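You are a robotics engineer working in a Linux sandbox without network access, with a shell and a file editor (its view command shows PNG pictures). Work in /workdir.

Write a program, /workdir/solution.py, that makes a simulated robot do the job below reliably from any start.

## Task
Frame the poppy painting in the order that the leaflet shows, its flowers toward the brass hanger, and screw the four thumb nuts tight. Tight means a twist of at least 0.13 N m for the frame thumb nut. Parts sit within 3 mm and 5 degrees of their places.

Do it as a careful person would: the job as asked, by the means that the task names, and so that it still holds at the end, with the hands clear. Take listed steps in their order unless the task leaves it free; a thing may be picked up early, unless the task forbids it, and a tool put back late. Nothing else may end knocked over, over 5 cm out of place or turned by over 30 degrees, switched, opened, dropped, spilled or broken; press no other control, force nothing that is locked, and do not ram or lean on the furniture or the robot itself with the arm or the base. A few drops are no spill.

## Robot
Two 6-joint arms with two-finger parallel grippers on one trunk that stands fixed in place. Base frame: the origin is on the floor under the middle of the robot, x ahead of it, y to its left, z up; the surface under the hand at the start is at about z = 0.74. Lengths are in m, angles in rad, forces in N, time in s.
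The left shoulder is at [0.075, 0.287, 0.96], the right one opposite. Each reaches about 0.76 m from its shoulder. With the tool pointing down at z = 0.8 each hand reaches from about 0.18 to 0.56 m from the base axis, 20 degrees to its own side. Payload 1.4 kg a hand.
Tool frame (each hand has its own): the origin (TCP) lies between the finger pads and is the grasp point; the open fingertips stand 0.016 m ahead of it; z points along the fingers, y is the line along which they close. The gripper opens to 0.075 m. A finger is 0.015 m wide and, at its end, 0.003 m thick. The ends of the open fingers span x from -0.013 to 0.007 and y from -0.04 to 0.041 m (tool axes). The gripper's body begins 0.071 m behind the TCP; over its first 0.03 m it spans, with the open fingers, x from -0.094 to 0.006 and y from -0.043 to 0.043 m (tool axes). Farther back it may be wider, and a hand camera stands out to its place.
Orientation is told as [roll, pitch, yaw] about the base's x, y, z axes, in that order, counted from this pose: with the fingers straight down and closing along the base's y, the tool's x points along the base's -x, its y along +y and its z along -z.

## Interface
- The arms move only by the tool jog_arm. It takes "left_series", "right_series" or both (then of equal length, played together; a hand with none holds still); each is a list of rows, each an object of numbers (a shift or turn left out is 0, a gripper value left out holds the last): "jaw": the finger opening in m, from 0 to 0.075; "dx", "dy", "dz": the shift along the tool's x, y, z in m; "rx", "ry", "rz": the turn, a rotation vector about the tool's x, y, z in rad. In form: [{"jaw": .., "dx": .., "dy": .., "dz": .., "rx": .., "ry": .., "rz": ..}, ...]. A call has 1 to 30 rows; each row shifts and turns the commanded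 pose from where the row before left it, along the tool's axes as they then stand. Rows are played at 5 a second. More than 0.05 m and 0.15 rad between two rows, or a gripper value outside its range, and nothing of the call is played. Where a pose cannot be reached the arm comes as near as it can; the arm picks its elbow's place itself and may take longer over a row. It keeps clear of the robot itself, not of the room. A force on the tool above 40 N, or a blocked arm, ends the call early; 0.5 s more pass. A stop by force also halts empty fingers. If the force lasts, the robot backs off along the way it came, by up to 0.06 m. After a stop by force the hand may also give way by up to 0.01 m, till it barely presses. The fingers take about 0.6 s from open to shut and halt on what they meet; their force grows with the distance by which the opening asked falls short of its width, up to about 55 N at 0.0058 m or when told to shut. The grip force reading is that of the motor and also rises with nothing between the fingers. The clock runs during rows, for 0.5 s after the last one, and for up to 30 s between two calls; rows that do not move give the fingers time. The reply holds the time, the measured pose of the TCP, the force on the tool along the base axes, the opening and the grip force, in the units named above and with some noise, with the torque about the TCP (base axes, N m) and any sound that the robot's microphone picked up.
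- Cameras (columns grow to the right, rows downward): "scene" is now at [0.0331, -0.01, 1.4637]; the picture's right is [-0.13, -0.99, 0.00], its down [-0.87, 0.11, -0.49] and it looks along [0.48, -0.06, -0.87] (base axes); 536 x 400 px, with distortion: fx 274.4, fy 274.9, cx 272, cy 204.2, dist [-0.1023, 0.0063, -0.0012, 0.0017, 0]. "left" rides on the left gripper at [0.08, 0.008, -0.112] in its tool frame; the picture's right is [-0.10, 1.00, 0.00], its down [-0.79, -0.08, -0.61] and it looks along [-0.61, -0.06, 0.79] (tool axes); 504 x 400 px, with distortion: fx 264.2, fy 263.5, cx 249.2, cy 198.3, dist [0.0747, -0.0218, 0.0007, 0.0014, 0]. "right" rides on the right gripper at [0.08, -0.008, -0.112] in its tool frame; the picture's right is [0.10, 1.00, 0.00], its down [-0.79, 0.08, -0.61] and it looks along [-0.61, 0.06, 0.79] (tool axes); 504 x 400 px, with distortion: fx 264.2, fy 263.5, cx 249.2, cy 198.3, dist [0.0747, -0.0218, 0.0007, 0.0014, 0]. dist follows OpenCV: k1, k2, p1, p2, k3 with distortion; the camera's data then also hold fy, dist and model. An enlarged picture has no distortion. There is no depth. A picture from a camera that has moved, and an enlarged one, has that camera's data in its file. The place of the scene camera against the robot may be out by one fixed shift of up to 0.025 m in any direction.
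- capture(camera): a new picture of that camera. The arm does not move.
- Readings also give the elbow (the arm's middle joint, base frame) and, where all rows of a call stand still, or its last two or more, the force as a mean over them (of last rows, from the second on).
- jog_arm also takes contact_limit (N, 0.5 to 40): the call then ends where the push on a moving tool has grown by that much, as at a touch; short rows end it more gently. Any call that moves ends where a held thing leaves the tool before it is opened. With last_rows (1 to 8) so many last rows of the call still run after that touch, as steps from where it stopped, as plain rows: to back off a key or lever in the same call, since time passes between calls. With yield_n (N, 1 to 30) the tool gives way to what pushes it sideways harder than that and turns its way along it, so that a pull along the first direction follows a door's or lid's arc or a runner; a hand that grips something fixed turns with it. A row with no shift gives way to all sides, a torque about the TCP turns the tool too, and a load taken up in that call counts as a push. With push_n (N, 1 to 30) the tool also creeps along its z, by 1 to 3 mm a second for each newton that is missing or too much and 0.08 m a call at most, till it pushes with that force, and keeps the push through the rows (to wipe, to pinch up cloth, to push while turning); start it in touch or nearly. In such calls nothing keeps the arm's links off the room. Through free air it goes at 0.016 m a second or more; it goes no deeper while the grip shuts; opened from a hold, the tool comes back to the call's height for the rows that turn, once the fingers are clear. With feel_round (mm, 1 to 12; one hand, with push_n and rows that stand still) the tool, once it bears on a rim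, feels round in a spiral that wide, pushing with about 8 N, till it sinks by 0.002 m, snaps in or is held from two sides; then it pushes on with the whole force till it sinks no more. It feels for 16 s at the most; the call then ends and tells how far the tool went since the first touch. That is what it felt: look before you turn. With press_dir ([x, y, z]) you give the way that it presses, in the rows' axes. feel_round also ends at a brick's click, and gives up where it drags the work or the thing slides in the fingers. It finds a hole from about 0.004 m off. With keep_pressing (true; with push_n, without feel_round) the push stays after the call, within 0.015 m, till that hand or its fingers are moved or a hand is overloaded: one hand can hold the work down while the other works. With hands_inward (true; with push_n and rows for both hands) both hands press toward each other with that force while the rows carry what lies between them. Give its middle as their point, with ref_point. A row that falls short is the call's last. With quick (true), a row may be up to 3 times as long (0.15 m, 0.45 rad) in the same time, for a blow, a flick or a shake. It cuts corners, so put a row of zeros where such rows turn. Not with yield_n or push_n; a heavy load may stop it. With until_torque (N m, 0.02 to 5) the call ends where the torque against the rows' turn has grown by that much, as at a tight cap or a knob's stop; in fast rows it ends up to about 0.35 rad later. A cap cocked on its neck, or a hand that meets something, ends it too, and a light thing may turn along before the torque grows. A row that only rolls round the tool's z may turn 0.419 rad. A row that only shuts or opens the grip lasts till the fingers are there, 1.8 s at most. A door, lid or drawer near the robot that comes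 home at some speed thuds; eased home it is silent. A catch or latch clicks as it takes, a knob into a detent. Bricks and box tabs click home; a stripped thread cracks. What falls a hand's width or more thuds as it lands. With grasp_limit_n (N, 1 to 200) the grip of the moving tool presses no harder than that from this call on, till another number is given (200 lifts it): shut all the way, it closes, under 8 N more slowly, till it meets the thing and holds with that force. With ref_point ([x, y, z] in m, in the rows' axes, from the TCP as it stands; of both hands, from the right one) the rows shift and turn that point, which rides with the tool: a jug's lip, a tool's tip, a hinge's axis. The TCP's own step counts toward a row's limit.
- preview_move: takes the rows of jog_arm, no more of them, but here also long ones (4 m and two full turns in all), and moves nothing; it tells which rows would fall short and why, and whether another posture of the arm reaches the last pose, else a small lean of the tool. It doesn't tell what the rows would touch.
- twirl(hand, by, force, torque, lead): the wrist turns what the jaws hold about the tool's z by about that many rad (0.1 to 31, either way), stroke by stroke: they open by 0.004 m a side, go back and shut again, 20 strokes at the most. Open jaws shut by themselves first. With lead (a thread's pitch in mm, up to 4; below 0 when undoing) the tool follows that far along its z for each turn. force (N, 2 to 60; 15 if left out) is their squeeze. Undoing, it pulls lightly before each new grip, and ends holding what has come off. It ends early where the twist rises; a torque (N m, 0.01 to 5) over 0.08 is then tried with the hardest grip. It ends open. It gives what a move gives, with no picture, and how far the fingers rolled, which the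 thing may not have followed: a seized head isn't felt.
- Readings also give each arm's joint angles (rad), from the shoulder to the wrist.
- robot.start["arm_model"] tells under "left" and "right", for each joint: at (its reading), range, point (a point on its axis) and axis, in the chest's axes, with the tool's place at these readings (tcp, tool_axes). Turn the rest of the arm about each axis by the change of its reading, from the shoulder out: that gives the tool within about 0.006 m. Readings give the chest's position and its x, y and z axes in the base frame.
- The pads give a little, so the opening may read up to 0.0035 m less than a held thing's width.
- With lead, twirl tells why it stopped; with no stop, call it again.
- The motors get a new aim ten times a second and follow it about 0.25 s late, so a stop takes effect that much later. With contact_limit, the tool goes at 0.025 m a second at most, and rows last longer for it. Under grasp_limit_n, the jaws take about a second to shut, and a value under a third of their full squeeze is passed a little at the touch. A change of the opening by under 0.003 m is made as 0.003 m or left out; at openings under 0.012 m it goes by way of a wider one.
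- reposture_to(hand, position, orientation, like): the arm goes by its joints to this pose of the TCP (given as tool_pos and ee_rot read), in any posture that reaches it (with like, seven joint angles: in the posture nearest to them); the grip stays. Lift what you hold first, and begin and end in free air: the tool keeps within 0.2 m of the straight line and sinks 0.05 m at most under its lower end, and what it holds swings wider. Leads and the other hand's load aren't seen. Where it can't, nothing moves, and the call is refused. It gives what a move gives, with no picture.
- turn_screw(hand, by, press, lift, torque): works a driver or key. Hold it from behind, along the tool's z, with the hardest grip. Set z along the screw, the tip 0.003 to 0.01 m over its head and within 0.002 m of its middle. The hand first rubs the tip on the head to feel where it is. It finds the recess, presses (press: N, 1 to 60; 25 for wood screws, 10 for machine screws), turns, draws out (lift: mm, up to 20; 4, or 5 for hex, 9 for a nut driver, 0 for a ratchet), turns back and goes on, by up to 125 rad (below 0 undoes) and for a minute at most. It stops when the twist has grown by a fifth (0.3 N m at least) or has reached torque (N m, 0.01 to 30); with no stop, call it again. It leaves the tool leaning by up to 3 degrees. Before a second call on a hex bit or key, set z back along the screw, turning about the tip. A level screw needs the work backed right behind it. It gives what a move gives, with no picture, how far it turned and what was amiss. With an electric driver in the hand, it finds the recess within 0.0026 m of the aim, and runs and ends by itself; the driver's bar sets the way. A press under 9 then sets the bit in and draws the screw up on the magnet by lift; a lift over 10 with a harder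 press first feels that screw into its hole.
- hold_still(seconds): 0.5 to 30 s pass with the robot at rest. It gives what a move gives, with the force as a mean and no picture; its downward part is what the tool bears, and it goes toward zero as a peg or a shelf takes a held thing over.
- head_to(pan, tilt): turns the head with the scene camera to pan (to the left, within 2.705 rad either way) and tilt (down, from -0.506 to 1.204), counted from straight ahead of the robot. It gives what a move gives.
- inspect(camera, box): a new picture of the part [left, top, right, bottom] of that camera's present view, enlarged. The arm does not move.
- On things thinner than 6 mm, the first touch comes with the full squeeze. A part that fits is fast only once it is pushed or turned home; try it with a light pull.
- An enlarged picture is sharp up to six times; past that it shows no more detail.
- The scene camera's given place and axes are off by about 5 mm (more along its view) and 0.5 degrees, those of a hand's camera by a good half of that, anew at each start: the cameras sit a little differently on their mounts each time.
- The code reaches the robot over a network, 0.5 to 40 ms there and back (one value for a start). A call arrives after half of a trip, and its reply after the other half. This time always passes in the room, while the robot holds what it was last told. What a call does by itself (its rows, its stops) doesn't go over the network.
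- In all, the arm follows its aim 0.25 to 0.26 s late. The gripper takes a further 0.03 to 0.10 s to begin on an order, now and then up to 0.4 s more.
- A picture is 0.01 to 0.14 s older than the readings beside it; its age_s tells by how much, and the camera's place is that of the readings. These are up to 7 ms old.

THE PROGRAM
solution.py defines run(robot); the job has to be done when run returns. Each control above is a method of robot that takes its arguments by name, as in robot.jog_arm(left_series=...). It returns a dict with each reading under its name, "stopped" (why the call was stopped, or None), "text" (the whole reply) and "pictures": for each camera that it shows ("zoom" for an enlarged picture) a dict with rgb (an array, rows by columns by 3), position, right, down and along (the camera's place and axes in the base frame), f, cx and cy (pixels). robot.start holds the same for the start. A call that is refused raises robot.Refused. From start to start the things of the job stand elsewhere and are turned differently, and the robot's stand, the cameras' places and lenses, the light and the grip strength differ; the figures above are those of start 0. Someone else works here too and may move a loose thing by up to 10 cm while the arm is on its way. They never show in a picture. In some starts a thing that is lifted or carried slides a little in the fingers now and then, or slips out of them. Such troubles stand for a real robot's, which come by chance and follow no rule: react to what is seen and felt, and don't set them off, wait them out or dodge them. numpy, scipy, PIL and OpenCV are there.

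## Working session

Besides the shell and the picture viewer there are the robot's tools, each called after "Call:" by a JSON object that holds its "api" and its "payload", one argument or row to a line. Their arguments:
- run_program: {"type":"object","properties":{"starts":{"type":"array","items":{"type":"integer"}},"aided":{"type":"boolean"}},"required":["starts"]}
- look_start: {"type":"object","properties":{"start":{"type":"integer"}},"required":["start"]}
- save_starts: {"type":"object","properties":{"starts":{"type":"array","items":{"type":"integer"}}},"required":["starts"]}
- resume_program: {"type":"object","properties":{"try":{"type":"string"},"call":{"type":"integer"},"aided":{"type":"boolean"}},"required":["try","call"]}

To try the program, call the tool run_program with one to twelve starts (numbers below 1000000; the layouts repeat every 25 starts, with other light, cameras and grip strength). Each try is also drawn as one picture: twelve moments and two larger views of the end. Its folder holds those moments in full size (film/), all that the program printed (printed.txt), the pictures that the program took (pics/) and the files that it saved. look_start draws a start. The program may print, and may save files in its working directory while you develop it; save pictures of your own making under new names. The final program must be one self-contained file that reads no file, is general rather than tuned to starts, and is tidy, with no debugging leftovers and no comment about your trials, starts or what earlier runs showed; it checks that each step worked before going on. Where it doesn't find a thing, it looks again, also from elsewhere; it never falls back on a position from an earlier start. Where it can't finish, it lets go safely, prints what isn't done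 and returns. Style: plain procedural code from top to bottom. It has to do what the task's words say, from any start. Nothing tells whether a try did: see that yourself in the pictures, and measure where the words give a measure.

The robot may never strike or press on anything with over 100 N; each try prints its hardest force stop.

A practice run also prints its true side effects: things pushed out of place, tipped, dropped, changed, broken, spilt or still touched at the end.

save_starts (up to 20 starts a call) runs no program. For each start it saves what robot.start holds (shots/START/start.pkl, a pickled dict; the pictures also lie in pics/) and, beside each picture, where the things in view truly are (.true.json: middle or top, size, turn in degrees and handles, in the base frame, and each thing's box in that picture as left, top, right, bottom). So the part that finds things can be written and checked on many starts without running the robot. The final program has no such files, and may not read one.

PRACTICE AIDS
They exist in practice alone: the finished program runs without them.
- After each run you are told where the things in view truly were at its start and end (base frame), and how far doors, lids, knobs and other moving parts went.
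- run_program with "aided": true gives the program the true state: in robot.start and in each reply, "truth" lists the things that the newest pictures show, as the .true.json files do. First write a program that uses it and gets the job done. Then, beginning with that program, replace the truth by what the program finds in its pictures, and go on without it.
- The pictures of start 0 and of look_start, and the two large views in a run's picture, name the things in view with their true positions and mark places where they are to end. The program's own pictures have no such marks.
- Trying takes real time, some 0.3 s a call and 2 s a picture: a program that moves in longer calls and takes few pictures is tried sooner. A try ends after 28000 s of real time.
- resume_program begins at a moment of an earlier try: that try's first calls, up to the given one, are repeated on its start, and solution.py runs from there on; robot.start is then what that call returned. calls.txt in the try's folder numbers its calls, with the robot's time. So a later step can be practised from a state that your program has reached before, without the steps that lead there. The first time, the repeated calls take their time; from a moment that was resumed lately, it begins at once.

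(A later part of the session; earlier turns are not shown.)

```bash
cd /workdir/dev && cat vis.py
```

```text
# ---------------------------------------------------------------- the parts
# Each part has x along its long side and its origin in the middle of its underside.

COLOURS = {
    'table': (165, 148, 104), 'board': (152, 112, 58), 'walnut': (88, 54, 37), 'red': (170, 48, 40),
    'cream': (205, 197, 165), 'gilt': (188, 138, 28), 'rail': (175, 130, 80), 'brass': (172, 122, 28),
    'glass': (88, 132, 102), 'hole': (45, 32, 14), 'unsure': (165, 148, 104)}
PAINT = {name: i for i, name in enumerate(COLOURS)}
LOG_COLOUR = np.log(np.array(list(COLOURS.values()), float))

SHEET_X, SHEET_Y = 0.075, 0.055
FRAME_X, FRAME_Y, FRAME_H = 0.096, 0.076, 0.012
WINDOW_X, WINDOW_Y = 0.068, 0.048
FLOOR_H, WALL_H, WALL_W, GAP_X, GAP_Y = 0.008, 0.023, 0.02, 0.022, 0.019
STUD_X, STUD_Y, STUD_R, STUD_H = 0.085, 0.065, 0.0025, 0.045
REST_H = 0.014
NUT_R, NUT_H, COLLAR_H, HOLE_R = 0.0107, 0.013, 0.003, 0.0029
BORDER = {'red': (0.021, 0.020), 'cream': (0.017, 0.016), 'gilt': (0.011, 0.011)}
THICK = {'painting': 0.003, 'red': 0.003, 'cream': 0.003, 'gilt': 0.003, 'pane': 0.002}
CORNERS = [(1, 1), (-1, 1), (-1, -1), (1, -1)]


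def block(x0, x1, y0, y1, z0, z1, top, side=None):
    return [min(x0, x1), min(y0, y1), z0, max(x0, x1), max(y0, y1), z1, PAINT[top], PAINT[side or top]]


def ring(a, b, c, d, h, top, side=None):
    return ([block(-a, a, s * d, s * b, 0, h, top, side) for s in (1, -1)]
            + [block(s * c, s * a, -d, d, 0, h, top, side) for s in (1, -1)])


def shape_of(kind):
    """Blocks and upright rods (x, y, radius, foot, top, paint) that make up a part."""
    blocks, rods = [], []
    if kind == 'back':
        blocks = [block(-FRAME_X, FRAME_X, -FRAME_Y, FRAME_Y, 0, FLOOR_H, 'board', 'unsure'),
                  block(-0.012, 0.012, FRAME_Y, FRAME_Y + 0.024, 0, 0.002, 'unsure')]
        for i, j in CORNERS:
            blocks.append(block(i * GAP_X, i * FRAME_X, j * (FRAME_Y - WALL_W), j * FRAME_Y, FLOOR_H, WALL_H, 'walnut'))
            blocks.append(block(i * (FRAME_X - WALL_W), i * FRAME_X, j * GAP_Y, j * FRAME_Y, FLOOR_H, WALL_H, 'walnut'))
            rods.append([i * STUD_X, j * STUD_Y, STUD_R, WALL_H, STUD_H - 0.0018, PAINT['brass']])
    elif kind == 'frame':
        blocks = ring(FRAME_X, FRAME_Y, WINDOW_X, WINDOW_Y, FRAME_H, 'walnut')
    elif kind == 'painting':
        blocks = [block(-SHEET_X, SHEET_X, -SHEET_Y, SHEET_Y, 0, THICK[kind], 'cream', 'table')]
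    elif kind == 'pane':
        blocks = ring(SHEET_X, SHEET_Y, SHEET_X - 0.0015, SHEET_Y - 0.0015, THICK[kind], 'glass')
    elif kind in BORDER:
        blocks = ring(SHEET_X, SHEET_Y, SHEET_X - BORDER[kind][0], SHEET_Y - BORDER[kind][1], THICK[kind], kind,
                      'table')
    elif kind == 'rest':
        blocks = [block(s * 0.027, s * 0.043, -0.053, 0.053, 0, REST_H, 'rail') for s in (1, -1)]
        blocks.append(block(-0.027, 0.027, -0.008, 0.008, 0, 0.006, 'rail'))
    elif kind == 'nut':
        rods = [[0, 0, NUT_R, COLLAR_H, NUT_H, PAINT['brass']], [0, 0, 0.0075, 0, COLLAR_H, PAINT['unsure']]]
    return np.array(blocks).reshape(-1, 8), np.array(rods).reshape(-1, 6)


def part(kind, T):
    blocks, rods = shape_of(kind)
    return {'kind': kind, 'T': T, 'blocks': blocks, 'rods': rods}


# ---------------------------------------------------------------- pictures

def view_of(picture):
    """A picture with its camera's pose as a matrix."""
    axes = np.column_stack([picture['right'], picture['down'], picture['along']])
    return {'rgb': np.asarray(picture['rgb'], np.float32), 'T': pose(picture['position'], turn(turn_of(axes))),
            'f': np.array([picture['f'], picture.get('fy', picture['f'])]),
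            'c': np.array([picture['cx'], picture['cy']]) - PIXEL_MIDDLE, 'dist': picture.get('dist'), 'blind': None}


PIXEL_MIDDLE = 0.0
GAMMA = 2.2


def bend(view, xy):
    if view['dist'] is None:
        return xy
    k1, k2, p1, p2, k3 = view['dist']
    x, y = xy[..., 0], xy[..., 1]
    r = np.minimum(x * x + y * y, 2.2)
    s = 1 + k1 * r + k2 * r * r + k3 * r ** 3
    return np.stack([x * s + 2 * p1 * x * y + p2 * (r + 2 * x * x), y * s + p1 * (r + 2 * y * y) + 2 * p2 * x * y], -1)


def project(view, X):
    d = apply(inv(view['T']), X)
    return bend(view, d[..., :2] / np.maximum(d[..., 2:], 1e-3)) * view['f'] + view['c']


def rays(view, uv):
    seen = (np.asarray(uv, float) - view['c']) / view['f']
    xy = seen
    for _ in range(0 if view['dist'] is None else 10):
        xy = xy + seen - bend(view, xy)
    d = np.concatenate([xy, np.ones_like(xy[..., :1])], -1) @ view['T'][:3, :3].T
    return d / norm(d, axis=-1, keepdims=True)


def on_level(view, uv, z):
    d, eye = rays(view, uv), view['T'][:3, 3]
    return eye + d * ((z - eye[2]) / d[..., 2:])


def in_view(view, uv, margin=0):
    size = np.array(view['rgb'].shape[1::-1])
    return ((uv >= margin) & (uv <= size - 1 - margin)).all(-1)


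def sample(image, uv):
    maps = np.asarray(uv, np.float32).reshape(uv.shape[0], -1, 2)
    out = cv2.remap(image, maps, None, cv2.INTER_LINEAR, borderMode=cv2.BORDER_REPLICATE)
    return out.reshape(uv.shape[:-1] + image.shape[2:])


def trace(things, eye, d):
    """Distance and paint of the first surface along each ray."""
    far = np.where(d[:, 2] < -1e-6, (TABLE - eye[2]) / np.minimum(d[:, 2], -1e-6), 9.0)
    paint = np.full(len(d), PAINT['table'])
    for thing in things:
        o, v = apply(inv(thing['T']), eye), d @ thing['T'][:3, :3] + 1e-12
        for b in thing['blocks']:
            t0, t1 = (b[:3] - o) / v, (b[3:6] - o) / v
            enter = np.minimum(t0, t1)
            t = enter.max(1)
            hit = (t <= np.maximum(t0, t1).min(1)) & (t > 0) & (t < far)
            far = np.where(hit, t, far)
            paint = np.where(hit, np.where(enter.argmax(1) == 2, b[6], b[7]), paint)
        for x, y, r, z0, z1, colour in thing['rods']:
            a, e = (v[:, :2] ** 2).sum(1), o[:2] - [x, y]
            mid = -(v[:, :2] @ e) / a
            square = mid ** 2 - (e @ e - r * r) / a
            half = np.sqrt(np.maximum(square, 0))
            t0, t1 = (z0 - o[2]) / v[:, 2], (z1 - o[2]) / v[:, 2]
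            t = np.maximum(mid - half, np.minimum(t0, t1))
            hit = (square > 0) & (t <= np.minimum(mid + half, np.maximum(t0, t1))) & (t > 0) & (t < far)
            far, paint = np.where(hit, t, far), np.where(hit, colour, paint)
    return far, paint.astype(int)


def edge_points(thing, eye, step):
    """Points on all edges of a part, and the edges' directions, in the part's own axes."""
    points, along = [], []

    def line(a, b):
        n = max(1, int(norm(b - a) / step))
        points.append(a + (b - a) * ((np.arange(n) + 0.5) / n)[:, None])
        along.append(np.tile((b - a) / norm(b - a), (n, 1)))

    for b in thing['blocks']:
        for k in range(3):
            if b[3 + k] - b[k] < 0.004:
                continue
            for i in (0, 3):
                for j in (0, 3):
                    a = b[:3].copy()
                    a[(k + 1) % 3], a[(k + 2) % 3] = b[(k + 1) % 3 + i], b[(k + 2) % 3 + j]
                    line(a, a + np.eye(3)[k] * (b[3 + k] - b[k]))
    o = apply(inv(thing['T']), eye)
    for x, y, r, z0, z1, _ in thing['rods']:
        a = np.linspace(0, 2 * np.pi, max(12, int(4 * np.pi * r / step)), endpoint=False)
        for z in (z0, z1) if z1 - z0 > 0.001 else (z1,):
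            points.append(np.column_stack([x + r * np.cos(a), y + r * np.sin(a), z + 0 * a]))
            along.append(np.column_stack([-np.sin(a), np.cos(a), 0 * a]))
        reach = np.hypot(o[0] - x, o[1] - y)
        if z1 - z0 > 0.001 and reach > r:
            for s in (1, -1):
                a = np.arctan2(o[1] - y, o[0] - x) + s * np.arccos(r / reach)
                foot = np.array([x + r * np.cos(a), y + r * np.sin(a), z0])
                line(foot, foot + UP * (z1 - z0))
    return np.vstack(points), np.vstack(along)


def outline(view, movers, others, spacing=5.0):
    """The visible edges between unlike colours: points, picture normals and expected colour steps."""
    eye = view['T'][:3, 3]
    X, tangent = [], []
    for thing in movers:
        step = spacing * max(norm(thing['T'][:3, 3] - eye), 0.1) / view['f'][0]
        points, along = edge_points(thing, eye, max(step, 0.0008))
        X.append(apply(thing['T'], points))
        tangent.append(along @ thing['T'][:3, :3].T)
    X, tangent = np.vstack(X), np.vstack(tangent)
    uv = project(view, X)
    t = project(view, X + 1e-4 * tangent) - uv
    depth = (X - eye) @ view['T'][:3, 2]
    keep = in_view(view, uv, -25) & (depth > 0.03) & (norm(t, axis=1) * depth > 0.3e-4 * view['f'][0])
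    X, uv, t, depth = X[keep], uv[keep], t[keep], depth[keep]
    n = t[:, ::-1] * [1, -1] / norm(t, axis=1, keepdims=True)
    things, distance = movers + others, norm(X - eye, axis=1)
    far0, paint0 = trace(things, eye, rays(view, uv - 0.15 * n))
    far1, paint1 = trace(things, eye, rays(view, uv + 0.15 * n))
    step = LOG_COLOUR[paint1] - LOG_COLOUR[paint0]
    keep = (np.abs(np.minimum(far0, far1) - distance) < 0.001 + depth / view['f'][0]) & (norm(step, axis=1) > 0.3)
    keep &= (paint0 != PAINT['unsure']) & (paint1 != PAINT['unsure'])
    return X[keep], n[keep], step[keep]


def likeness(change, step):
    """How well changes of log colour match the expected steps. Shadows count little at coloured edges."""
    hue = norm(step - step.mean(-1, keepdims=True), axis=-1, keepdims=True)
    drop = np.where(hue > 0.6 * np.abs(step.sum(-1, keepdims=True)) / 3 ** 0.5, 0.85, 0.0)
    step, change = step - drop * step.mean(-1, keepdims=True), change - drop * change.mean(-1, keepdims=True)
    size = norm(step, axis=-1)
    signal = (change * step).sum(-1) / size
    stray = np.sqrt(np.maximum((change ** 2).sum(-1) - signal ** 2, 0))
    return np.clip((signal - stray) / np.minimum(size, 1.0), 0, None)


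def find_edges(view, X, n, step, reach):
    """Offset of the best matching edge from each point, its strength, and whether the point can be seen."""
    offsets = np.arange(-reach - 3, reach + 4)
    line = project(view, X)[:, None] + offsets[:, None] * n[:, None]
    side = n[:, None, ::-1] * [1, -1]
    colour = sum(sample(view['rgb'], line + k * side) for k in (-1, 0, 1)) / 3 + 4
    usable = in_view(view, line, 1)
    if view['blind'] is not None:
        usable &= sample(view['blind'], line) < 0.1
    usable = usable[:, 5:-1] & usable[:, 1:-5] & usable[:, 3:-3]
    wide = likeness(np.log(colour[:, 5:-1] / colour[:, 1:-5]), step[:, None]) * usable
    narrow = likeness(np.log(colour[:, 4:-2] / colour[:, 2:-4]), step[:, None])
    offsets = offsets[3:-3]
    best = (np.minimum(wide, 0.8) * np.sqrt(narrow) * np.exp(-0.7 * (offsets / reach) ** 2)).argmax(1)
    rows = np.arange(len(X))
    light = (colour[rows[:, None], best[:, None] + np.arange(7)] / 100) ** GAMMA
    rise = np.diff(light, axis=1)
    whole = rise[:, 1:5].sum(1)
    weights = np.maximum(np.einsum('nkc,nc->nk', rise, whole), 0) * [0.3, 1, 1, 1, 1, 0.3]
    weights = (weights / (weights.max(1, keepdims=True) + 1e-12)) ** 2 + 1e-9
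    found = offsets[best] + weights @ (np.arange(6) - 2.5) / weights.sum(1)
    return found, wide[rows, best], usable[:, reach]


def pixel_slopes(view, X, n):
    """How each point's picture moves along its normal when the point shifts."""
    uv = project(view, X)
    return np.column_stack([((project(view, X + 1e-5 * e) - uv) * n).sum(1) / 1e-5 for e in np.eye(3)])


def align(views, movers, others, pivot, spread, reaches=(8, 5, 3, 2, 2)):
    """The rigid motion about a pivot that lays the movers' outline on the pictures.

    spread gives how far each of the six parts of the motion may be expected to go. Returns the motion,
    the share of the outline that was found, the number of points found and the motion's covariance.
    """
    prior = np.diag(1 / np.asarray(spread, float) ** 2) if np.ndim(spread) == 1 else np.linalg.inv(spread)
    x, share, count, information = np.zeros(6), 0.0, 0, prior
    for reach in reaches:
        motion = about(pivot, turn(x[3:]), x[:3])
        moved = [dict(thing, T=motion @ thing['T']) for thing in movers]
        J, offset, weight, seen, scale = [], [], [], [], []
        for view in views:
            X, n, step = outline(view, moved, others)
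            if len(X):
                found, strength, usable = find_edges(view, X, n, step, reach)
                g = pixel_slopes(view, X, n)
                J.append(np.hstack([g, np.cross(X - pivot - x[:3], g)]))
                offset.append(found)
                weight.append(np.minimum(strength, 0.7) / 0.7 * (strength > 0.2))
                seen.append(usable)
                scale.append(np.full(len(X), max(1.0, view['f'][0] / 900)))
        if not J:
            break
        J, offset, weight, seen, scale = map(np.concatenate, (J, offset, weight, seen, scale))
        dx = np.zeros(6)
        for width in (reach, 0.6 * reach, 0.4 * reach, 0.3 * reach, 0.3 * reach):
            w = weight / (1 + ((offset - J @ dx) / (width * scale)) ** 2) ** 2 / scale ** 2
            information = J.T @ (J * w[:, None]) + prior
            dx = np.linalg.solve(information, J.T @ (w * offset) - prior @ x)
        good = (weight > 0) & (np.abs(offset - J @ dx) < 0.9 * scale)
        share, count = (good & seen).sum() / max(seen.sum(), 1), int(good.sum())
        x = np.r_[x[:3] + dx[:3], turn_of(turn(dx[3:]) @ turn(x[3:]))]
    return about(pivot, turn(x[3:]), x[:3]), share, count, np.linalg.inv(information)


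def best_motion(view, movers, others, pivot, motions, blur):
    """Out of many rigid motions (rows of shift and turn), the one whose outline fits the picture best."""
    X, n, step = outline(view, movers, others)
    if len(X) < 8:
        return np.eye(4), 0.0
    pick = np.unique(np.linspace(0, len(X) - 1, 220).astype(int))
    X, n, step = X[pick] - pivot, n[pick], step[pick]
    image = np.log(cv2.GaussianBlur(view['rgb'], (0, 0), blur / 2) + 4)
    scores = []
    for chunk in np.array_split(motions, len(motions) // 1500 + 1):
        R = Rotation.from_rotvec(chunk[:, 3:]).as_matrix()
        uv = project(view, X @ R.transpose(0, 2, 1) + pivot + chunk[:, None, :3])
        change = sample(image, uv + blur * n) - sample(image, uv - blur * n)
        strength = np.minimum(likeness(change, step) / 0.7, 1) * in_view(view, uv)
        if view['blind'] is not None:
            strength *= sample(view['blind'], uv + blur * n) + sample(view['blind'], uv - blur * n) < 0.5
        scores.append(strength.mean(1))
    scores = np.concatenate(scores)
    best = motions[scores.argmax()]
    return about(pivot, turn(best[3:]), best[:3]), scores.max()


def lattice(*spans):
    """All combinations of six (extent, step) ranges."""
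    axes = [np.arange(-int(extent / step), int(extent / step) + 1) * step for extent, step in spans]
    return np.stack(np.meshgrid(*axes, indexing='ij'), -1).reshape(-1, len(spans))



def find_disc(view, T, radius, reach):
    """The middle of a disc that differs from what lies round it, sought in the level plane of T, and its contrast."""
    step, half = radius / 14, int((reach + 1.5 * radius) / radius * 14)
    a, b = np.meshgrid(*[np.arange(-half, half + 1) * step] * 2)
    image = np.log(sample(view['rgb'], project(view, apply(T, np.stack([a, b, 0 * a], -1)))) + 6)
    i, j = np.meshgrid(*[np.arange(-18, 19)] * 2)
    r, sector = np.hypot(i, j) - 14, (np.arctan2(j, i) % (2 * np.pi) / (np.pi / 4)).astype(int)
    band = -r * np.exp(-r * r / 3.0)
    steps = []
    for k in range(8):
        inside, outside = np.maximum(band, 0) * (sector == k), np.maximum(-band, 0) * (sector == k)
        steps.append(norm(cv2.filter2D(image, -1, inside / inside.sum() - outside / outside.sum()), axis=2))
    score = np.sqrt(steps).mean(0) ** 2 * (np.hypot(a, b) <= reach)
    peak = np.maximum(score - 0.85 * score.max(), 0)
    k = np.unravel_index(score.argmax(), score.shape)
    peak *= np.hypot(a - a[k], b - b[k]) < 4 * step
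    return apply(T, [(peak * a).sum() / peak.sum(), (peak * b).sum() / peak.sum(), 0]), score.max()


def find_pin(view, foot, radius, height, reach):
    """The level shift of a brass pin with a chamfered tip from where it is expected, and how clearly it shows."""
    a = np.linspace(0, 2 * np.pi, 24)
    circle = np.column_stack([np.cos(a), np.sin(a), 0 * a])
    top = project(view, foot + height * UP)
    size = np.ptp(project(view, foot + radius * circle)[:, 0])
    half = int(3 * size)

    def shape(wider, low):
        rings = [(radius + wider, low), (radius + wider, height - 0.0018), (radius - 0.0009 + wider, height + wider / 2)]
        uv = np.vstack([project(view, foot + r * circle + z * UP) for r, z in rings]) - top + half
        mask = np.zeros((2 * half + 1,) * 2, np.uint8)
        return cv2.fillConvexPoly(mask, cv2.convexHull((uv * 16).astype(np.int32)), 255, cv2.LINE_AA, 4) / 255

    inside = shape(0, 0.4 * height)
    outside = np.maximum(shape(0.0012, 0.5 * height) - shape(0, -height), 0)
    colour = np.clip(view['rgb'], 0, 255).astype(np.uint8)
    change = np.log(colour + 6.0) - np.log(cv2.medianBlur(colour, 2 * int(2 * size) + 1) + 6.0)
    brassy = np.clip(np.maximum(change[..., 0], 0) + np.maximum(change[..., 0] - change[..., 2], 0), 0, 0.7) / 0.7
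    fit = cv2.filter2D(brassy, -1, inside / inside.sum() - outside / outside.sum())
    shifts = lattice((reach, 0.0001), (reach, 0.0001), (0, 1))
    score = sample(fit.astype(np.float32), project(view, foot + height * UP + shifts))
    return shifts[score.argmax()], score.max()
```

```bash
cd /workdir/dev && cat ctl.py plan.py
```

```text
# ---------------------------------------------------------------- where the hands truly are
# The readings come from the motors. Each arm's joint offsets, sag and the shift of its base are learnt
# from what its camera sees of the parts.

W = SimpleNamespace(robot=None, arms={}, parts={}, scene=None, last='right')
PLAY = np.radians(0.2)
RUN_UP = np.array([0.022, 0.014, 0.018, 0.018, 0.018, 0.018])
MODEL_MEAN = np.r_[np.zeros(6), 0.002, 0.002, 0.003, 0.003, np.zeros(5), PLAY]
MODEL_SPREAD = np.r_[0.01, 0.02, 0.02, 0.05, 0.04, 0.05, 0.001, 0.002, 0.01, 0.01, 0.015, 0.015, 0.008, 0.005, 0.005, 0.001]
FINGERTIP = np.array([0.004, 0.0022, 0.0168])
OPEN = 0.075


def new_arm(reply, hand):
    q = np.delete(reply[hand + '_joint angles'], 2)
    camera = inv(read_pose(reply, hand)) @ view_of(reply['pictures'][hand])['T']
    return SimpleNamespace(q=q, aim=q.copy(), goal=q.copy(), way=np.zeros(6), bias=np.zeros(6), slack=0.0, jaw=OPEN,
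                           force=np.zeros(3), model=MODEL_MEAN.copy(), notes=[], fix=np.eye(4), camera=camera, load=None)


def note_readings(reply):
    for hand, arm in W.arms.items():
        q = np.delete(reply[hand + '_joint angles'], 2)
        J = jacobian(hand, q) * np.array([1, 1, 1, 0.3, 0.3, 0.3])[:, None]
        miss = gap(forward(hand, q), read_pose(reply, hand)) * [1, 1, 1, 0.3, 0.3, 0.3]
        q = q + np.linalg.solve(J.T @ J + 0.003 * np.eye(6), J.T @ miss)
        arm.q, arm.jaw = q, reply[hand + '_gripper_width']
        arm.force = np.array(reply[hand + '_contact_force'])
    return reply


def weight_torques(hand, q):
    T, points, axes = chain(hand, q)
    weights = [((points[1] + points[2]) / 2, 12, 1), ((points[2] + points[3]) / 2, 10, 2), (points[4], 7, 3),
               (apply(T, [-0.03, 0, -0.1]), 7, 4)]
    torque = np.zeros(6)
    for place, weight, last in weights:
        arms = place - points[:last + 1]
        torque[:last + 1] += weight * (arms[:, 0] * axes[:last + 1, 1] - arms[:, 1] * axes[:last + 1, 0])
    return torque


def joint_errors(hand, q, slack, model):
    return model[:6] + np.r_[model[15] * slack, model[6:10] * weight_torques(hand, q)[1:5], 0]


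def lag(hand, q):
    """How far friction holds each sliding joint behind its aim."""
    return np.array([0.0045, 0.002 + 0.0012 * abs(weight_torques(hand, q)[1]), 0.0068, 0.0085, 0.0083, 0.0077])


def base_error(hand, model):
    return about(shoulder(hand), turn([model[13], model[14], 0]), model[10:13])


def modelled(hand, q, slack, model):
    return base_error(hand, model) @ forward(hand, q + joint_errors(hand, q, slack, model))


def tool(hand):
    """The best knowledge of the tool's true pose."""
    arm = W.arms[hand]
    return arm.fix @ modelled(hand, arm.q, arm.slack, arm.model)


def joints_for(hand, T, slack=0.0):
    """The readings at which the tool truly has this pose, and their margin to the limits."""
    arm = W.arms[hand]
    true, margin = inverse(hand, inv(arm.fix @ base_error(hand, arm.model)) @ T)
    q = true - joint_errors(hand, true - arm.model[:6], slack, arm.model)
    return q, min(margin, (q - LIMITS[:, 0]).min(), (LIMITS[:, 1] - q).min(), 0.5 * (q[2] - FORE_BEND - 0.05))


def learn(hand, seen, covariance):
    """Take in a sighting of the tool's true pose, with its covariance about the TCP."""
    arm = W.arms[hand]
    floor = np.diag(np.array([0.0007] * 3 + [0.002] * 3) ** 2)
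    note = (arm.q.copy(), arm.slack, seen, np.linalg.cholesky(np.linalg.inv(covariance + floor)).T)
    if len(arm.notes) < 24:
        arm.notes.append(note)

        def misses(x):
            model = MODEL_MEAN + x * MODEL_SPREAD
            return np.concatenate([x] + [w @ gap(modelled(hand, q, slack, model), T) for q, slack, T, w in arm.notes])

        fit = least_squares(misses, (arm.model - MODEL_MEAN) / MODEL_SPREAD, loss='soft_l1', f_scale=2.5, max_nfev=4)
        arm.model = MODEL_MEAN + fit.x * MODEL_SPREAD


# ---------------------------------------------------------------- looking with the hands

def finger_mask(view, T, jaw):
    """The part of a hand camera's picture that the gripper covers."""
    mask = np.zeros(view['rgb'].shape[:2], np.uint8)
    solids = [[[x, y, z] for x in (0.008, -0.09) for y in (-0.062, 0.062) for z in (-0.066, -0.1)]]
    for s in (1, -1):
        slices = [(0.0185, -0.005, 0.004), (-0.01, -0.018, 0.0115), (-0.05, -0.05, 0.03), (-0.071, -0.085, 0.03)]
        rings = [[[x, s * (jaw / 2 + y), z] for x in (back, 0.006) for y in (-0.001, thick)] for z, back, thick in slices]
        solids += [a + b for a, b in zip(rings, rings[1:])]
    for solid in solids:
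        corners = np.clip(project(view, apply(T, solid)), -4000, 4000)
        cv2.fillConvexPoly(mask, cv2.convexHull(corners.astype(np.int32)), 1)
    return cv2.dilate(mask, np.ones((3, 3))).astype(np.float32)


def hand_view(hand, picture):
    arm, T = W.arms[hand], tool(hand)
    view = dict(view_of(picture), T=T @ arm.camera)
    view['blind'] = finger_mask(view, T, arm.jaw)
    return view


def capture(hand):
    return hand_view(hand, W.robot.capture(camera=hand)['pictures'][hand])


def enlarge(camera, view, points, margin=0.1):
    """An enlarged picture of the part of a camera's whole view that holds the points."""
    uv, size = project(view, points), np.array(view['rgb'].shape[1::-1])
    low, high = np.clip(uv.min(0), 0, size), np.clip(uv.max(0), 0, size)
    half = size * np.clip(((high - low) / size).max() * (0.5 + margin), 1 / 12, 0.5)
    middle = np.clip((low + high) / 2, half, size - half)
    box = [int(a) for a in np.r_[middle - half, middle + half]]
    picture = W.robot.inspect(camera=camera, box=box)['pictures']['zoom']
    return dict(view_of(picture), T=view['T']) if camera == 'scene' else hand_view(camera, picture)


def find_fingertips(hand, views):
    """Correct the camera's place on the hand by where the open fingertips stand in its pictures."""
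    arm = W.arms[hand]
    view = dict(views[0], T=arm.camera, rgb=np.max([v['rgb'] for v in views], 0))
    across, along = np.meshgrid(np.arange(0.024, 0.056, 0.0002), np.arange(0.034, -0.014, -0.0002))
    A, b = np.eye(3) * 0.005, np.zeros(3)
    for s in (1, -1):
        plane = np.stack([np.full_like(across, FINGERTIP[0]), s * across, along], -1)
        light = sample(view['rgb'], project(view, plane))[..., 0] ** GAMMA
        dark = np.percentile(light, 4)
        limit = dark + 0.15 * (np.median(light) - dark)
        for _ in range(2):
            labels = cv2.connectedComponents((light < limit).astype(np.uint8))[1]
            finger = labels == np.bincount(labels[-1][labels[-1] > 0], minlength=1).argmax()
            top = np.nonzero(finger.any(1))[0].min()
            middle = across[top:top + 12][finger[top:top + 12]].mean()
            beyond = np.hypot(across - middle, along - along[top, 0] - 0.003) < 0.0015
            limit = (dark + light[beyond].mean()) / 2 if beyond.any() else limit
        seen = np.array([FINGERTIP[0], s * middle, along[top, 0]])
        miss = FINGERTIP * [1, s, 1] + [0, s * arm.jaw / 2, 0] - seen
        ray = (seen - arm.camera[:3, 3]) / norm(seen - arm.camera[:3, 3])
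        A, b = A + np.eye(3) - np.outer(ray, ray), b + miss - ray * (ray @ miss)
    shift = np.linalg.solve(A, b)
    trail('tips', hand, shift * 1000)
    if norm(shift) < 0.012:
        arm.camera = shifted(arm.camera, shift)
    return norm(shift) < 0.012


def scenery(but=()):
    return [thing for name, thing in W.parts.items() if name not in but]


def carry_loads():
    for hand, arm in W.arms.items():
        if arm.load:
            W.parts[arm.load[0]]['T'] = tool(hand) @ arm.load[1]


def locate(hand, views, names=None, wide=0.0, study=False, level=False):
    """Find the hand's true pose from the named parts in its pictures. Returns whether they were seen."""
    arm = W.arms[hand]
    carry_loads()
    held = [a.load[0] for a in W.arms.values() if a.load]
    names = [n for n in names or W.parts if n not in held and W.parts[n]['kind'] != 'rest']
    movers, others = [W.parts[n] for n in names], scenery(names)
    T = tool(hand)
    views = [dict(view, T=T @ arm.camera) for view in views]
    eye = views[0]['T']

    def shift_hand(motion):
        for view in views:
            view['T'] = inv(motion) @ view['T']
        if arm.load:
            W.parts[arm.load[0]]['T'] = inv(motion) @ W.parts[arm.load[0]]['T']
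        return inv(motion) @ T

    if wide:
        turns = lattice((0, 1), (0, 1), (0, 1), (wide, 0.013), (wide, 0.013), (wide * 0.8, 0.03))
        turns[:, 3:] = turns[:, 3:] @ eye[:3, :3].T
        T = shift_hand(best_motion(views[0], movers, others, eye[:3, 3], turns, 3)[0])
        motion = align(views[:1], movers, others, T[:3, 3], [0.02] * 3 + [0.05] * 3, (14, 10, 6))[0]
        T = shift_hand(motion)
    spread = [0.003, 0.003] + [1e-5] * 4 if level else [0.003] * 3 + [0.02 if wide else 0.006] * 3
    if len(views) > 1:
        T = shift_hand(align(views[:1], movers, others, T[:3, 3], spread, (7, 4))[0])
    motion, share, count, covariance = align(views, movers, others, T[:3, 3], spread, (7, 4, 3, 2))
    T = shift_hand(motion)
    seen = share > 0.5 and count > 30
    trail('locate', hand, share=share, count=count, off=gap(tool(hand), T) * 1000, views=views, things=(movers, others))
    if seen:
        if study:
            learn(hand, T, covariance)
        arm.fix = T @ inv(modelled(hand, arm.q, arm.slack, arm.model))
    carry_loads()
    return seen


# ---------------------------------------------------------------- moving

def row_between(A, B):
    D = inv(A) @ B
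    return dict(zip(('dx', 'dy', 'dz', 'rx', 'ry', 'rz'), np.r_[D[:3, 3], turn_of(D[:3, :3])].tolist()))


def play(hand, aims, jaw=None, **options):
    """Send the arm through joint aims, one row each. Returns why it was stopped, or None."""
    arm = W.arms[hand]
    for first in range(0, len(aims), 30):
        chunk = [arm.aim] + list(aims[first:first + 30])
        poses = [forward(hand, q) for q in chunk]
        rows = [row_between(a, b) for a, b in zip(poses, poses[1:])]
        if jaw is not None:
            for row, width in zip(rows, np.broadcast_to(jaw, len(aims))[first:]):
                row['jaw'] = float(width)
        reply = note_readings(W.robot.jog_arm(**{hand + '_series': rows}, **options))
        arm.aim = chunk[-1]
        if reply['stopped']:
            trail('stopped', hand, why=reply['stopped'])
            forget_aim(hand)
            break
    carry_loads()
    return reply['stopped']


def forget_aim(hand):
    arm = W.arms[hand]
    arm.aim, arm.goal, arm.way, arm.bias = arm.q.copy(), arm.q.copy(), np.zeros(6), np.zeros(6)


def follow(hand, path, jaw=None, **options):
    """Lead the joints along a path of readings, each aimed ahead by what its friction holds it back."""
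    arm = W.arms[hand]
    aims, mark = [], arm.goal.copy()
    longest = np.array([0.045, 0.135]) * (2.9 if options.get('quick') else 1)
    for q in path:
        moving = (q - mark) * arm.way > 0
        moving |= np.abs(q - mark) > 0.003
        arm.way, mark = np.where(moving, np.sign(q - mark), arm.way), np.where(moving, q, mark)
        aim, last = mark + arm.bias + lag(hand, mark) * arm.way, aims[-1] if aims else arm.aim
        step = gap(forward(hand, last), forward(hand, aim))
        count = int((norm(step.reshape(2, 3), axis=1) / longest).max()) + 1
        aims += [last + (aim - last) * (k + 1) / count for k in range(count)]
    arm.goal, arm.slack = mark, -arm.way[0]
    if np.ndim(jaw):
        jaw = np.interp(np.linspace(0, 1, len(aims)), np.linspace(0, 1, len(jaw)), jaw)
    return play(hand, aims, jaw, **options)


def take_up_miss(hand, share=1.0):
    """In free air, what the joints fell short by is added to their later aims."""
    arm = W.arms[hand]
    arm.bias = np.clip(arm.bias + share * (arm.goal - arm.q), -0.04, 0.04)
    arm.goal = arm.aim - arm.bias - lag(hand, arm.goal) * arm.way


def intended(hand):
    arm = W.arms[hand]
    return arm.fix @ modelled(hand, arm.goal, arm.slack, arm.model)


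def through(hand, poses, jaw=None, **options):
    """Move the tool through true poses, one row each."""
    arm = W.arms[hand]
    path, slack, last = [], arm.slack, arm.goal
    for T in poses:
        q = joints_for(hand, T, slack)[0]
        if abs(q[0] - last[0]) > 0.003:
            slack, last = -np.sign(q[0] - last[0]), q
            q = joints_for(hand, T, slack)[0]
        path.append(q)
    return follow(hand, path, jaw, **options)


def steps(A, B, step):
    d = gap(A, B)
    count = int(max(norm(d[:3]) / step, norm(d[3:]) / (4 * step))) + 1
    return [blend(A, B, (k + 1) / count) for k in range(count)]


def line(hand, T, step=0.02, jaw=None, **options):
    """Move the tool straight to a true pose."""
    return through(hand, steps(intended(hand), T, step), jaw, **options)


def miss_of(hand, T, point=(0, 0, 0)):
    now = tool(hand)
    return np.r_[apply(T, point) - apply(now, point), gap(now, T)[3:]]


def settle(hand, goal, back, near_enough, look=None, tries=5):
    """Come to goal() from the side of back, look, and come again with a better aim until near_enough().

    Every joint arrives sliding, and the same way each time, which makes the arrival repeatable.
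    """
    arm = W.arms[hand]
    stroke = joints_for(hand, goal())[0] - joints_for(hand, shifted(goal(), back))[0]
    way = np.where(np.abs(stroke) > 0.002, np.sign(stroke), np.where(arm.way < 0, -1.0, 1.0))
    run_up = np.maximum(RUN_UP - np.abs(stroke), 0) * way
    q = joints_for(hand, goal(), -way[0])[0]
    for attempt in range(tries):
        path = [q - s * stroke for s in (0.5, 1.0) if attempt]
        path += [q - stroke - s * run_up for s in (1.0, 1.0, 0.6, 0.3, 0.0)]
        count = 4 + int(norm(back) / 0.008)
        if follow(hand, path + [q - stroke * (1 - (k + 1) / count) ** 1.4 for k in range(count)]):
            return False
        if look:
            look()
        done = near_enough()
        if done:
            break
        q = q + (0.6 if attempt else 1.0) * (joints_for(hand, goal(), -way[0])[0] - arm.q)
    take_up_miss(hand)
    return done


def set_jaw(hand, width, rows=2, **options):
    return play(hand, [W.arms[hand].aim] * rows, width, **options)


def swing(hand, q, jaw=None, pace=0.035):
    """Go to these readings by the joints."""
    arm = W.arms[hand]
    poses = [forward(hand, arm.goal + (q - arm.goal) * s) for s in np.linspace(0, 1, 9)]
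    length = sum(max(norm(gap(a, b)[:3]), 0.33 * norm(gap(a, b)[3:])) for a, b in zip(poses, poses[1:]))
    count = int(length / pace) + 2
    ease = np.arange(1, count + 1) / count
    stop = follow(hand, [arm.goal + (q - arm.goal) * s for s in 0.6 * ease + 0.4 * ease ** 2 * (3 - 2 * ease)], jaw)
    take_up_miss(hand, 0.6)
    return stop

# ---------------------------------------------------------------- what the hands can reach

TIP = 0.0168
FINGER = np.array([[-0.046, -0.093, 0.025], [-0.033, -0.053, 0.019], [-0.0135, -0.033, 0.011], [0.005, -0.016, 0.006],
                   [TIP, -0.005, 0.0035]])
LAYERS = ['painting', 'red', 'cream', 'gilt', 'pane', 'frame']
SEAT = {'painting': 0.008, 'red': 0.011, 'cream': 0.014, 'gilt': 0.017, 'pane': 0.020, 'frame': WALL_H}
OVERLAP, PINCH_JAW = 0.012, 0.026
DIPS, TILTS = np.radians([28, 33, 38, 44, 50]), np.radians([14, 18, 22, 27, 33])


def hand_points(jaw):
    """Points on the surface of the fingers, the gripper's body, its camera and the wrist, in tool axes."""
    points = []
    for z in np.r_[np.arange(TIP, -0.01, -0.005), -0.016, -0.024, -0.033, -0.046]:
        back, thick = (np.interp(z, FINGER[:, 0], FINGER[:, k]) for k in (1, 2))
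        points += itertools.product(np.linspace(back, 0.006, 2 + int(-back / 0.012)),
                                    [s * (jaw / 2 + y) for s in (1, -1) for y in (0, thick)], [z])
    half = max(0.045, 0.032 + jaw / 2)
    points += itertools.product(np.linspace(-0.094, 0.008, 6), np.linspace(-half, half, 3), (-0.055, -0.072, -0.09))
    points += itertools.product((0.066, 0.094), (-0.022, 0, 0.022), (-0.104, -0.132))
    points += [(-0.044 + 0.033 * np.cos(a), 0.033 * np.sin(a), z) for a in np.arange(8) * np.pi / 4
               for z in (-0.12, -0.15, -0.18, -0.21)]
    return np.array(points)


def solids(thing):
    """Low and high corners of boxes that enclose a part."""
    if thing['kind'] == 'pane':
        return np.array([[-SHEET_X, -SHEET_Y, 0, SHEET_X, SHEET_Y, THICK['pane']]])
    rods = [[x - r, y - r, z0, x + r, y + r, z1 + 0.002] for x, y, r, z0, z1, _ in thing['rods']]
    return np.array(list(thing['blocks'][:, :6]) + rods)


def distance(X, things, far=0.02):
    """How far points are from the nearest of the things, up to a limit."""
    flat_X = X.reshape(-1, 3)
    d = np.full(len(flat_X), far)
    for thing in things:
        boxes = solids(thing)
        low, high = boxes[:, :3].min(0), boxes[:, 3:].max(0)
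        corners = apply(thing['T'], list(itertools.product(*zip(low, high))))
        near = np.nonzero(flat_X[:, 2] < corners[:, 2].max() + far)[0]
        near = near[((flat_X[near, :2] > corners.min(0)[:2] - far) & (flat_X[near, :2] < corners.max(0)[:2] + far)).all(1)]
        P = apply(inv(thing['T']), flat_X[near])
        for b in boxes:
            outside = np.maximum(b[:3] - P, P - b[3:])
            d[near] = np.minimum(d[near], norm(np.maximum(outside, 0), axis=1) + np.minimum(outside.max(1), 0))
    return d.reshape(X.shape[:-1])


def clearance(poses, jaw, things):
    """The room round the hand at each pose. The farther a point is from the fingertips, the more it needs."""
    points = hand_points(jaw)
    X = points @ np.swapaxes(poses[..., :3, :3], -1, -2) + poses[..., None, :3, 3]
    above_table = np.where(points[:, 2] > 0.004, 0.002, 0) + X[..., 2] - TABLE
    return (np.minimum(distance(X, things), above_table) - 0.025 * (TIP - points[:, 2])).min(-1)


def ease(hand, stages):
    """How well candidates can be carried out, from 1 (easily) down to 0 and below (not at all).

    Each stage holds the candidates' tool poses, the jaws' opening and the things to keep clear of.
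    """
    score = np.ones(np.broadcast_shapes(*[poses.shape[:-2] for poses, _, _ in stages]))
    for poses, _, _ in stages:
        score = np.minimum(score, (inverse(hand, poses)[1] - 0.08) / 0.25)
    for poses, jaw, things in stages:
        able = score > 0
        if things is not None and able.any():
            room = clearance(np.broadcast_to(poses, score.shape + (4, 4))[able], jaw, things)
            score[able] = np.minimum(score[able], room / 0.002)
    return score


def edge_frame(side, half_x=SHEET_X, half_y=SHEET_Y):
    """The middle of one of a part's four lower edges, with x pointing inward."""
    return pose(R=rz(side * np.pi / 2)) @ pose([-(half_x, half_y)[side % 2], 0, 0])


def half_length(side):
    return (SHEET_X, SHEET_Y)[side % 2]


def border_grips(kind):
    """Ways to take a part by its border from above: tool poses in the part's axes, with width and awkwardness."""
    grips = []
    size, spots, low = (FRAME_X, FRAME_Y), (0.0, -0.007, 0.007), 0.002
    if kind == 'back':
        widths, spots, low = (WALL_W, WALL_W), (-0.036, 0.036), 0.011
    elif kind == 'frame':
        widths, spots = (FRAME_X - WINDOW_X, FRAME_Y - WINDOW_Y), (0.0, -0.025, 0.025)
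    else:
        widths, size, low = BORDER[kind], (SHEET_X, SHEET_Y), -0.0025
    for side, way, lean, spot in itertools.product(range(4), (1, -1), np.radians([-20, -5, 10, 20, 30, 38, 45]), spots):
        R, width = tool_axes(way * np.pi / 2, lean), widths[side % 2]
        tips = np.array([[x, 0, TIP] for x in (-0.005, 0.006)]) @ R.T
        G = pose([width / 2, spot - tips[:, 1].mean(), low - tips[:, 2].min()], R)
        grips.append(SimpleNamespace(T=edge_frame(side, *size) @ G, side=side, width=width,
                                     cost=0.3 * abs(lean - 0.2) + 3 * abs(spot) + 0.03 * (side % 2 == 0)))
    return grips


def pinch_grips(kind):
    """Ways to take a sheet by its faces: tool poses in the axes of the edge that is held."""
    grips = []
    for side, top, slant, spot in itertools.product(range(4), (1, -1), np.radians([0, -15, 15, -30, 30, -42, 42]), (0, -0.01, 0.01)):
        R = rz(slant) @ np.array([[0, 0, 1], [top, 0, 0], [0, top, 0]])
        G = pose([OVERLAP, spot, THICK[kind] / 2] - TIP * R[:, 2], R)
        grips.append(SimpleNamespace(T=edge_frame(side) @ G, G=G, side=side, cost=0.4 * abs(slant) + 5 * abs(spot)))
    return grips


def tipped(side, tilt, roll=0.0):
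    """A sheet raised at one side, and rolled, about a corner of its opposite edge."""
    corner = edge_frame(side) @ pose([2 * half_length(side), -np.sign(roll) * half_length(side + 1), 0])
    return corner @ pose(R=spin(0, roll) @ spin(1, tilt)) @ inv(corner)


def under_edge(grip, dip, jaw, tilt=0.0):
    """An open pinch, turned down by dip, whose lower finger bears the edge of a sheet that is tipped by tilt."""
    edge = edge_frame(grip.side)
    raised = (tipped(grip.side, tilt) @ edge)[:3, 3] - edge[:3, 3]
    return shifted(edge @ pose(R=spin(1, dip)) @ pose([0, 0, max(jaw / 2 - grip.G[2, 3], 0)]) @ grip.G, raised)


def scoop(grip, dip, back=0.0):
    """The open pinch with its lower fingertip just over the table, under the edge of a sheet on its rest."""
    T = under_edge(grip, dip, PINCH_JAW)
    low = apply(T, hand_points(PINCH_JAW)[:8])[:, 2].min()
    return shifted(T, UP * min(0.0015 - REST_H - low, 0) - back * edge_frame(grip.side)[:3, 0])


def best_of(score, angles, cost):
    best = (score - cost).argmax(1)
    return score[np.arange(len(score)), best], angles[best]


def pinch_picks(hand, grips, T, things):
    """For each grip, the ease of picking a sheet up, the dip to scoop with and the tilt to close at."""
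    low = T @ np.array([[scoop(g, dip) for dip in DIPS] for g in grips])
    out = shifted(low, -0.018 * (T @ np.array([edge_frame(g.side) for g in grips]))[:, None, :3, 0])
    high = T @ np.array([[tipped(g.side, tilt) @ g.T for tilt in TILTS] for g in grips])
    a, dips = best_of(ease(hand, [(low, PINCH_JAW, things), (out, PINCH_JAW, things), (shifted(out, 0.04 * UP), 0, None)]),
                      DIPS, 0.4 * DIPS)
    b, tilts = best_of(ease(hand, [(high, 0.006, things), (shifted(high, 0.04 * UP), 0, None)]), TILTS, 0.4 * TILTS)
    return np.minimum(a, b), dips, tilts


def letting_go(name, side):
    """The tilt at which the lower fingertip still clears the wall."""
    return np.arcsin((WALL_H + 0.008 - SEAT[name]) / (2 * half_length(side)))


def pinch_places(hand, name, grips, seat, things):
    """For each grip, the ease of laying a sheet in, the dip to let go with and the tilt to come in at."""
    low = seat @ np.array([[under_edge(g, dip, 0.02, letting_go(name, g.side)) for dip in DIPS[2:]] for g in grips])
    high = seat @ np.array([[tipped(g.side, tilt) @ g.T for tilt in TILTS] for g in grips])
    a, dips = best_of(ease(hand, [(low, 0.02, things), (low @ pose([0, 0, -0.025]), 0, None)]), DIPS[2:],
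                      0.4 * np.abs(DIPS[2:] - 0.78))
    b, tilts = best_of(ease(hand, [(shifted(high, -0.003 * UP), 0.013, things), (shifted(high, 0.04 * UP), 0, None)]),
                       TILTS, 0.4 * TILTS)
    return np.minimum(a, b), dips, tilts


def border_picks(hand, grips, T, things):
    score = np.zeros(len(grips))
    for width in {g.width for g in grips}:
        some = np.array([g.width == width for g in grips])
        G = T @ np.array([g.T for g in grips])[some]
        score[some] = ease(hand, [(G, width + 0.009, things), (shifted(G, 0.05 * UP), 0, None)])
    return score


def pushes(side, spot, start):
    """Shut fingers in a gap of the wall, start outside the pocket: tool poses in the back's axes, and their awkwardness."""
    z = np.arange(TIP, -0.006, -0.001)
    back, thick = (np.interp(z, FINGER[:, 0], FINGER[:, k]) for k in (1, 2))
    tips = np.vstack([np.column_stack([x + 0 * z, s * thick, z]) for x in (back, 0.006) for s in (1, -1)])
    poses, costs = [], []
    for heading, lean in itertools.product(np.arange(24) * np.pi / 12, (0.0, 0.2, 0.4, 0.6, 0.75)):
        R = tool_axes(heading, lean)
        X = tips @ R.T
        height = X[:, 2] - X[:, 2].min()
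        lead = X[height < 0.006][X[height < 0.006, 0].argmax()]
        poses.append(pose([-start - lead[0], spot - X[height < 0.006, 1].mean(), WALL_H - 0.004 - X[:, 2].min()], R))
        costs.append(100 * (lead[0] - X[height < 0.002, 0].max()) + 0.2 * abs(lean - 0.3))
    return edge_frame(side) @ np.array(poses), np.array(costs)
```

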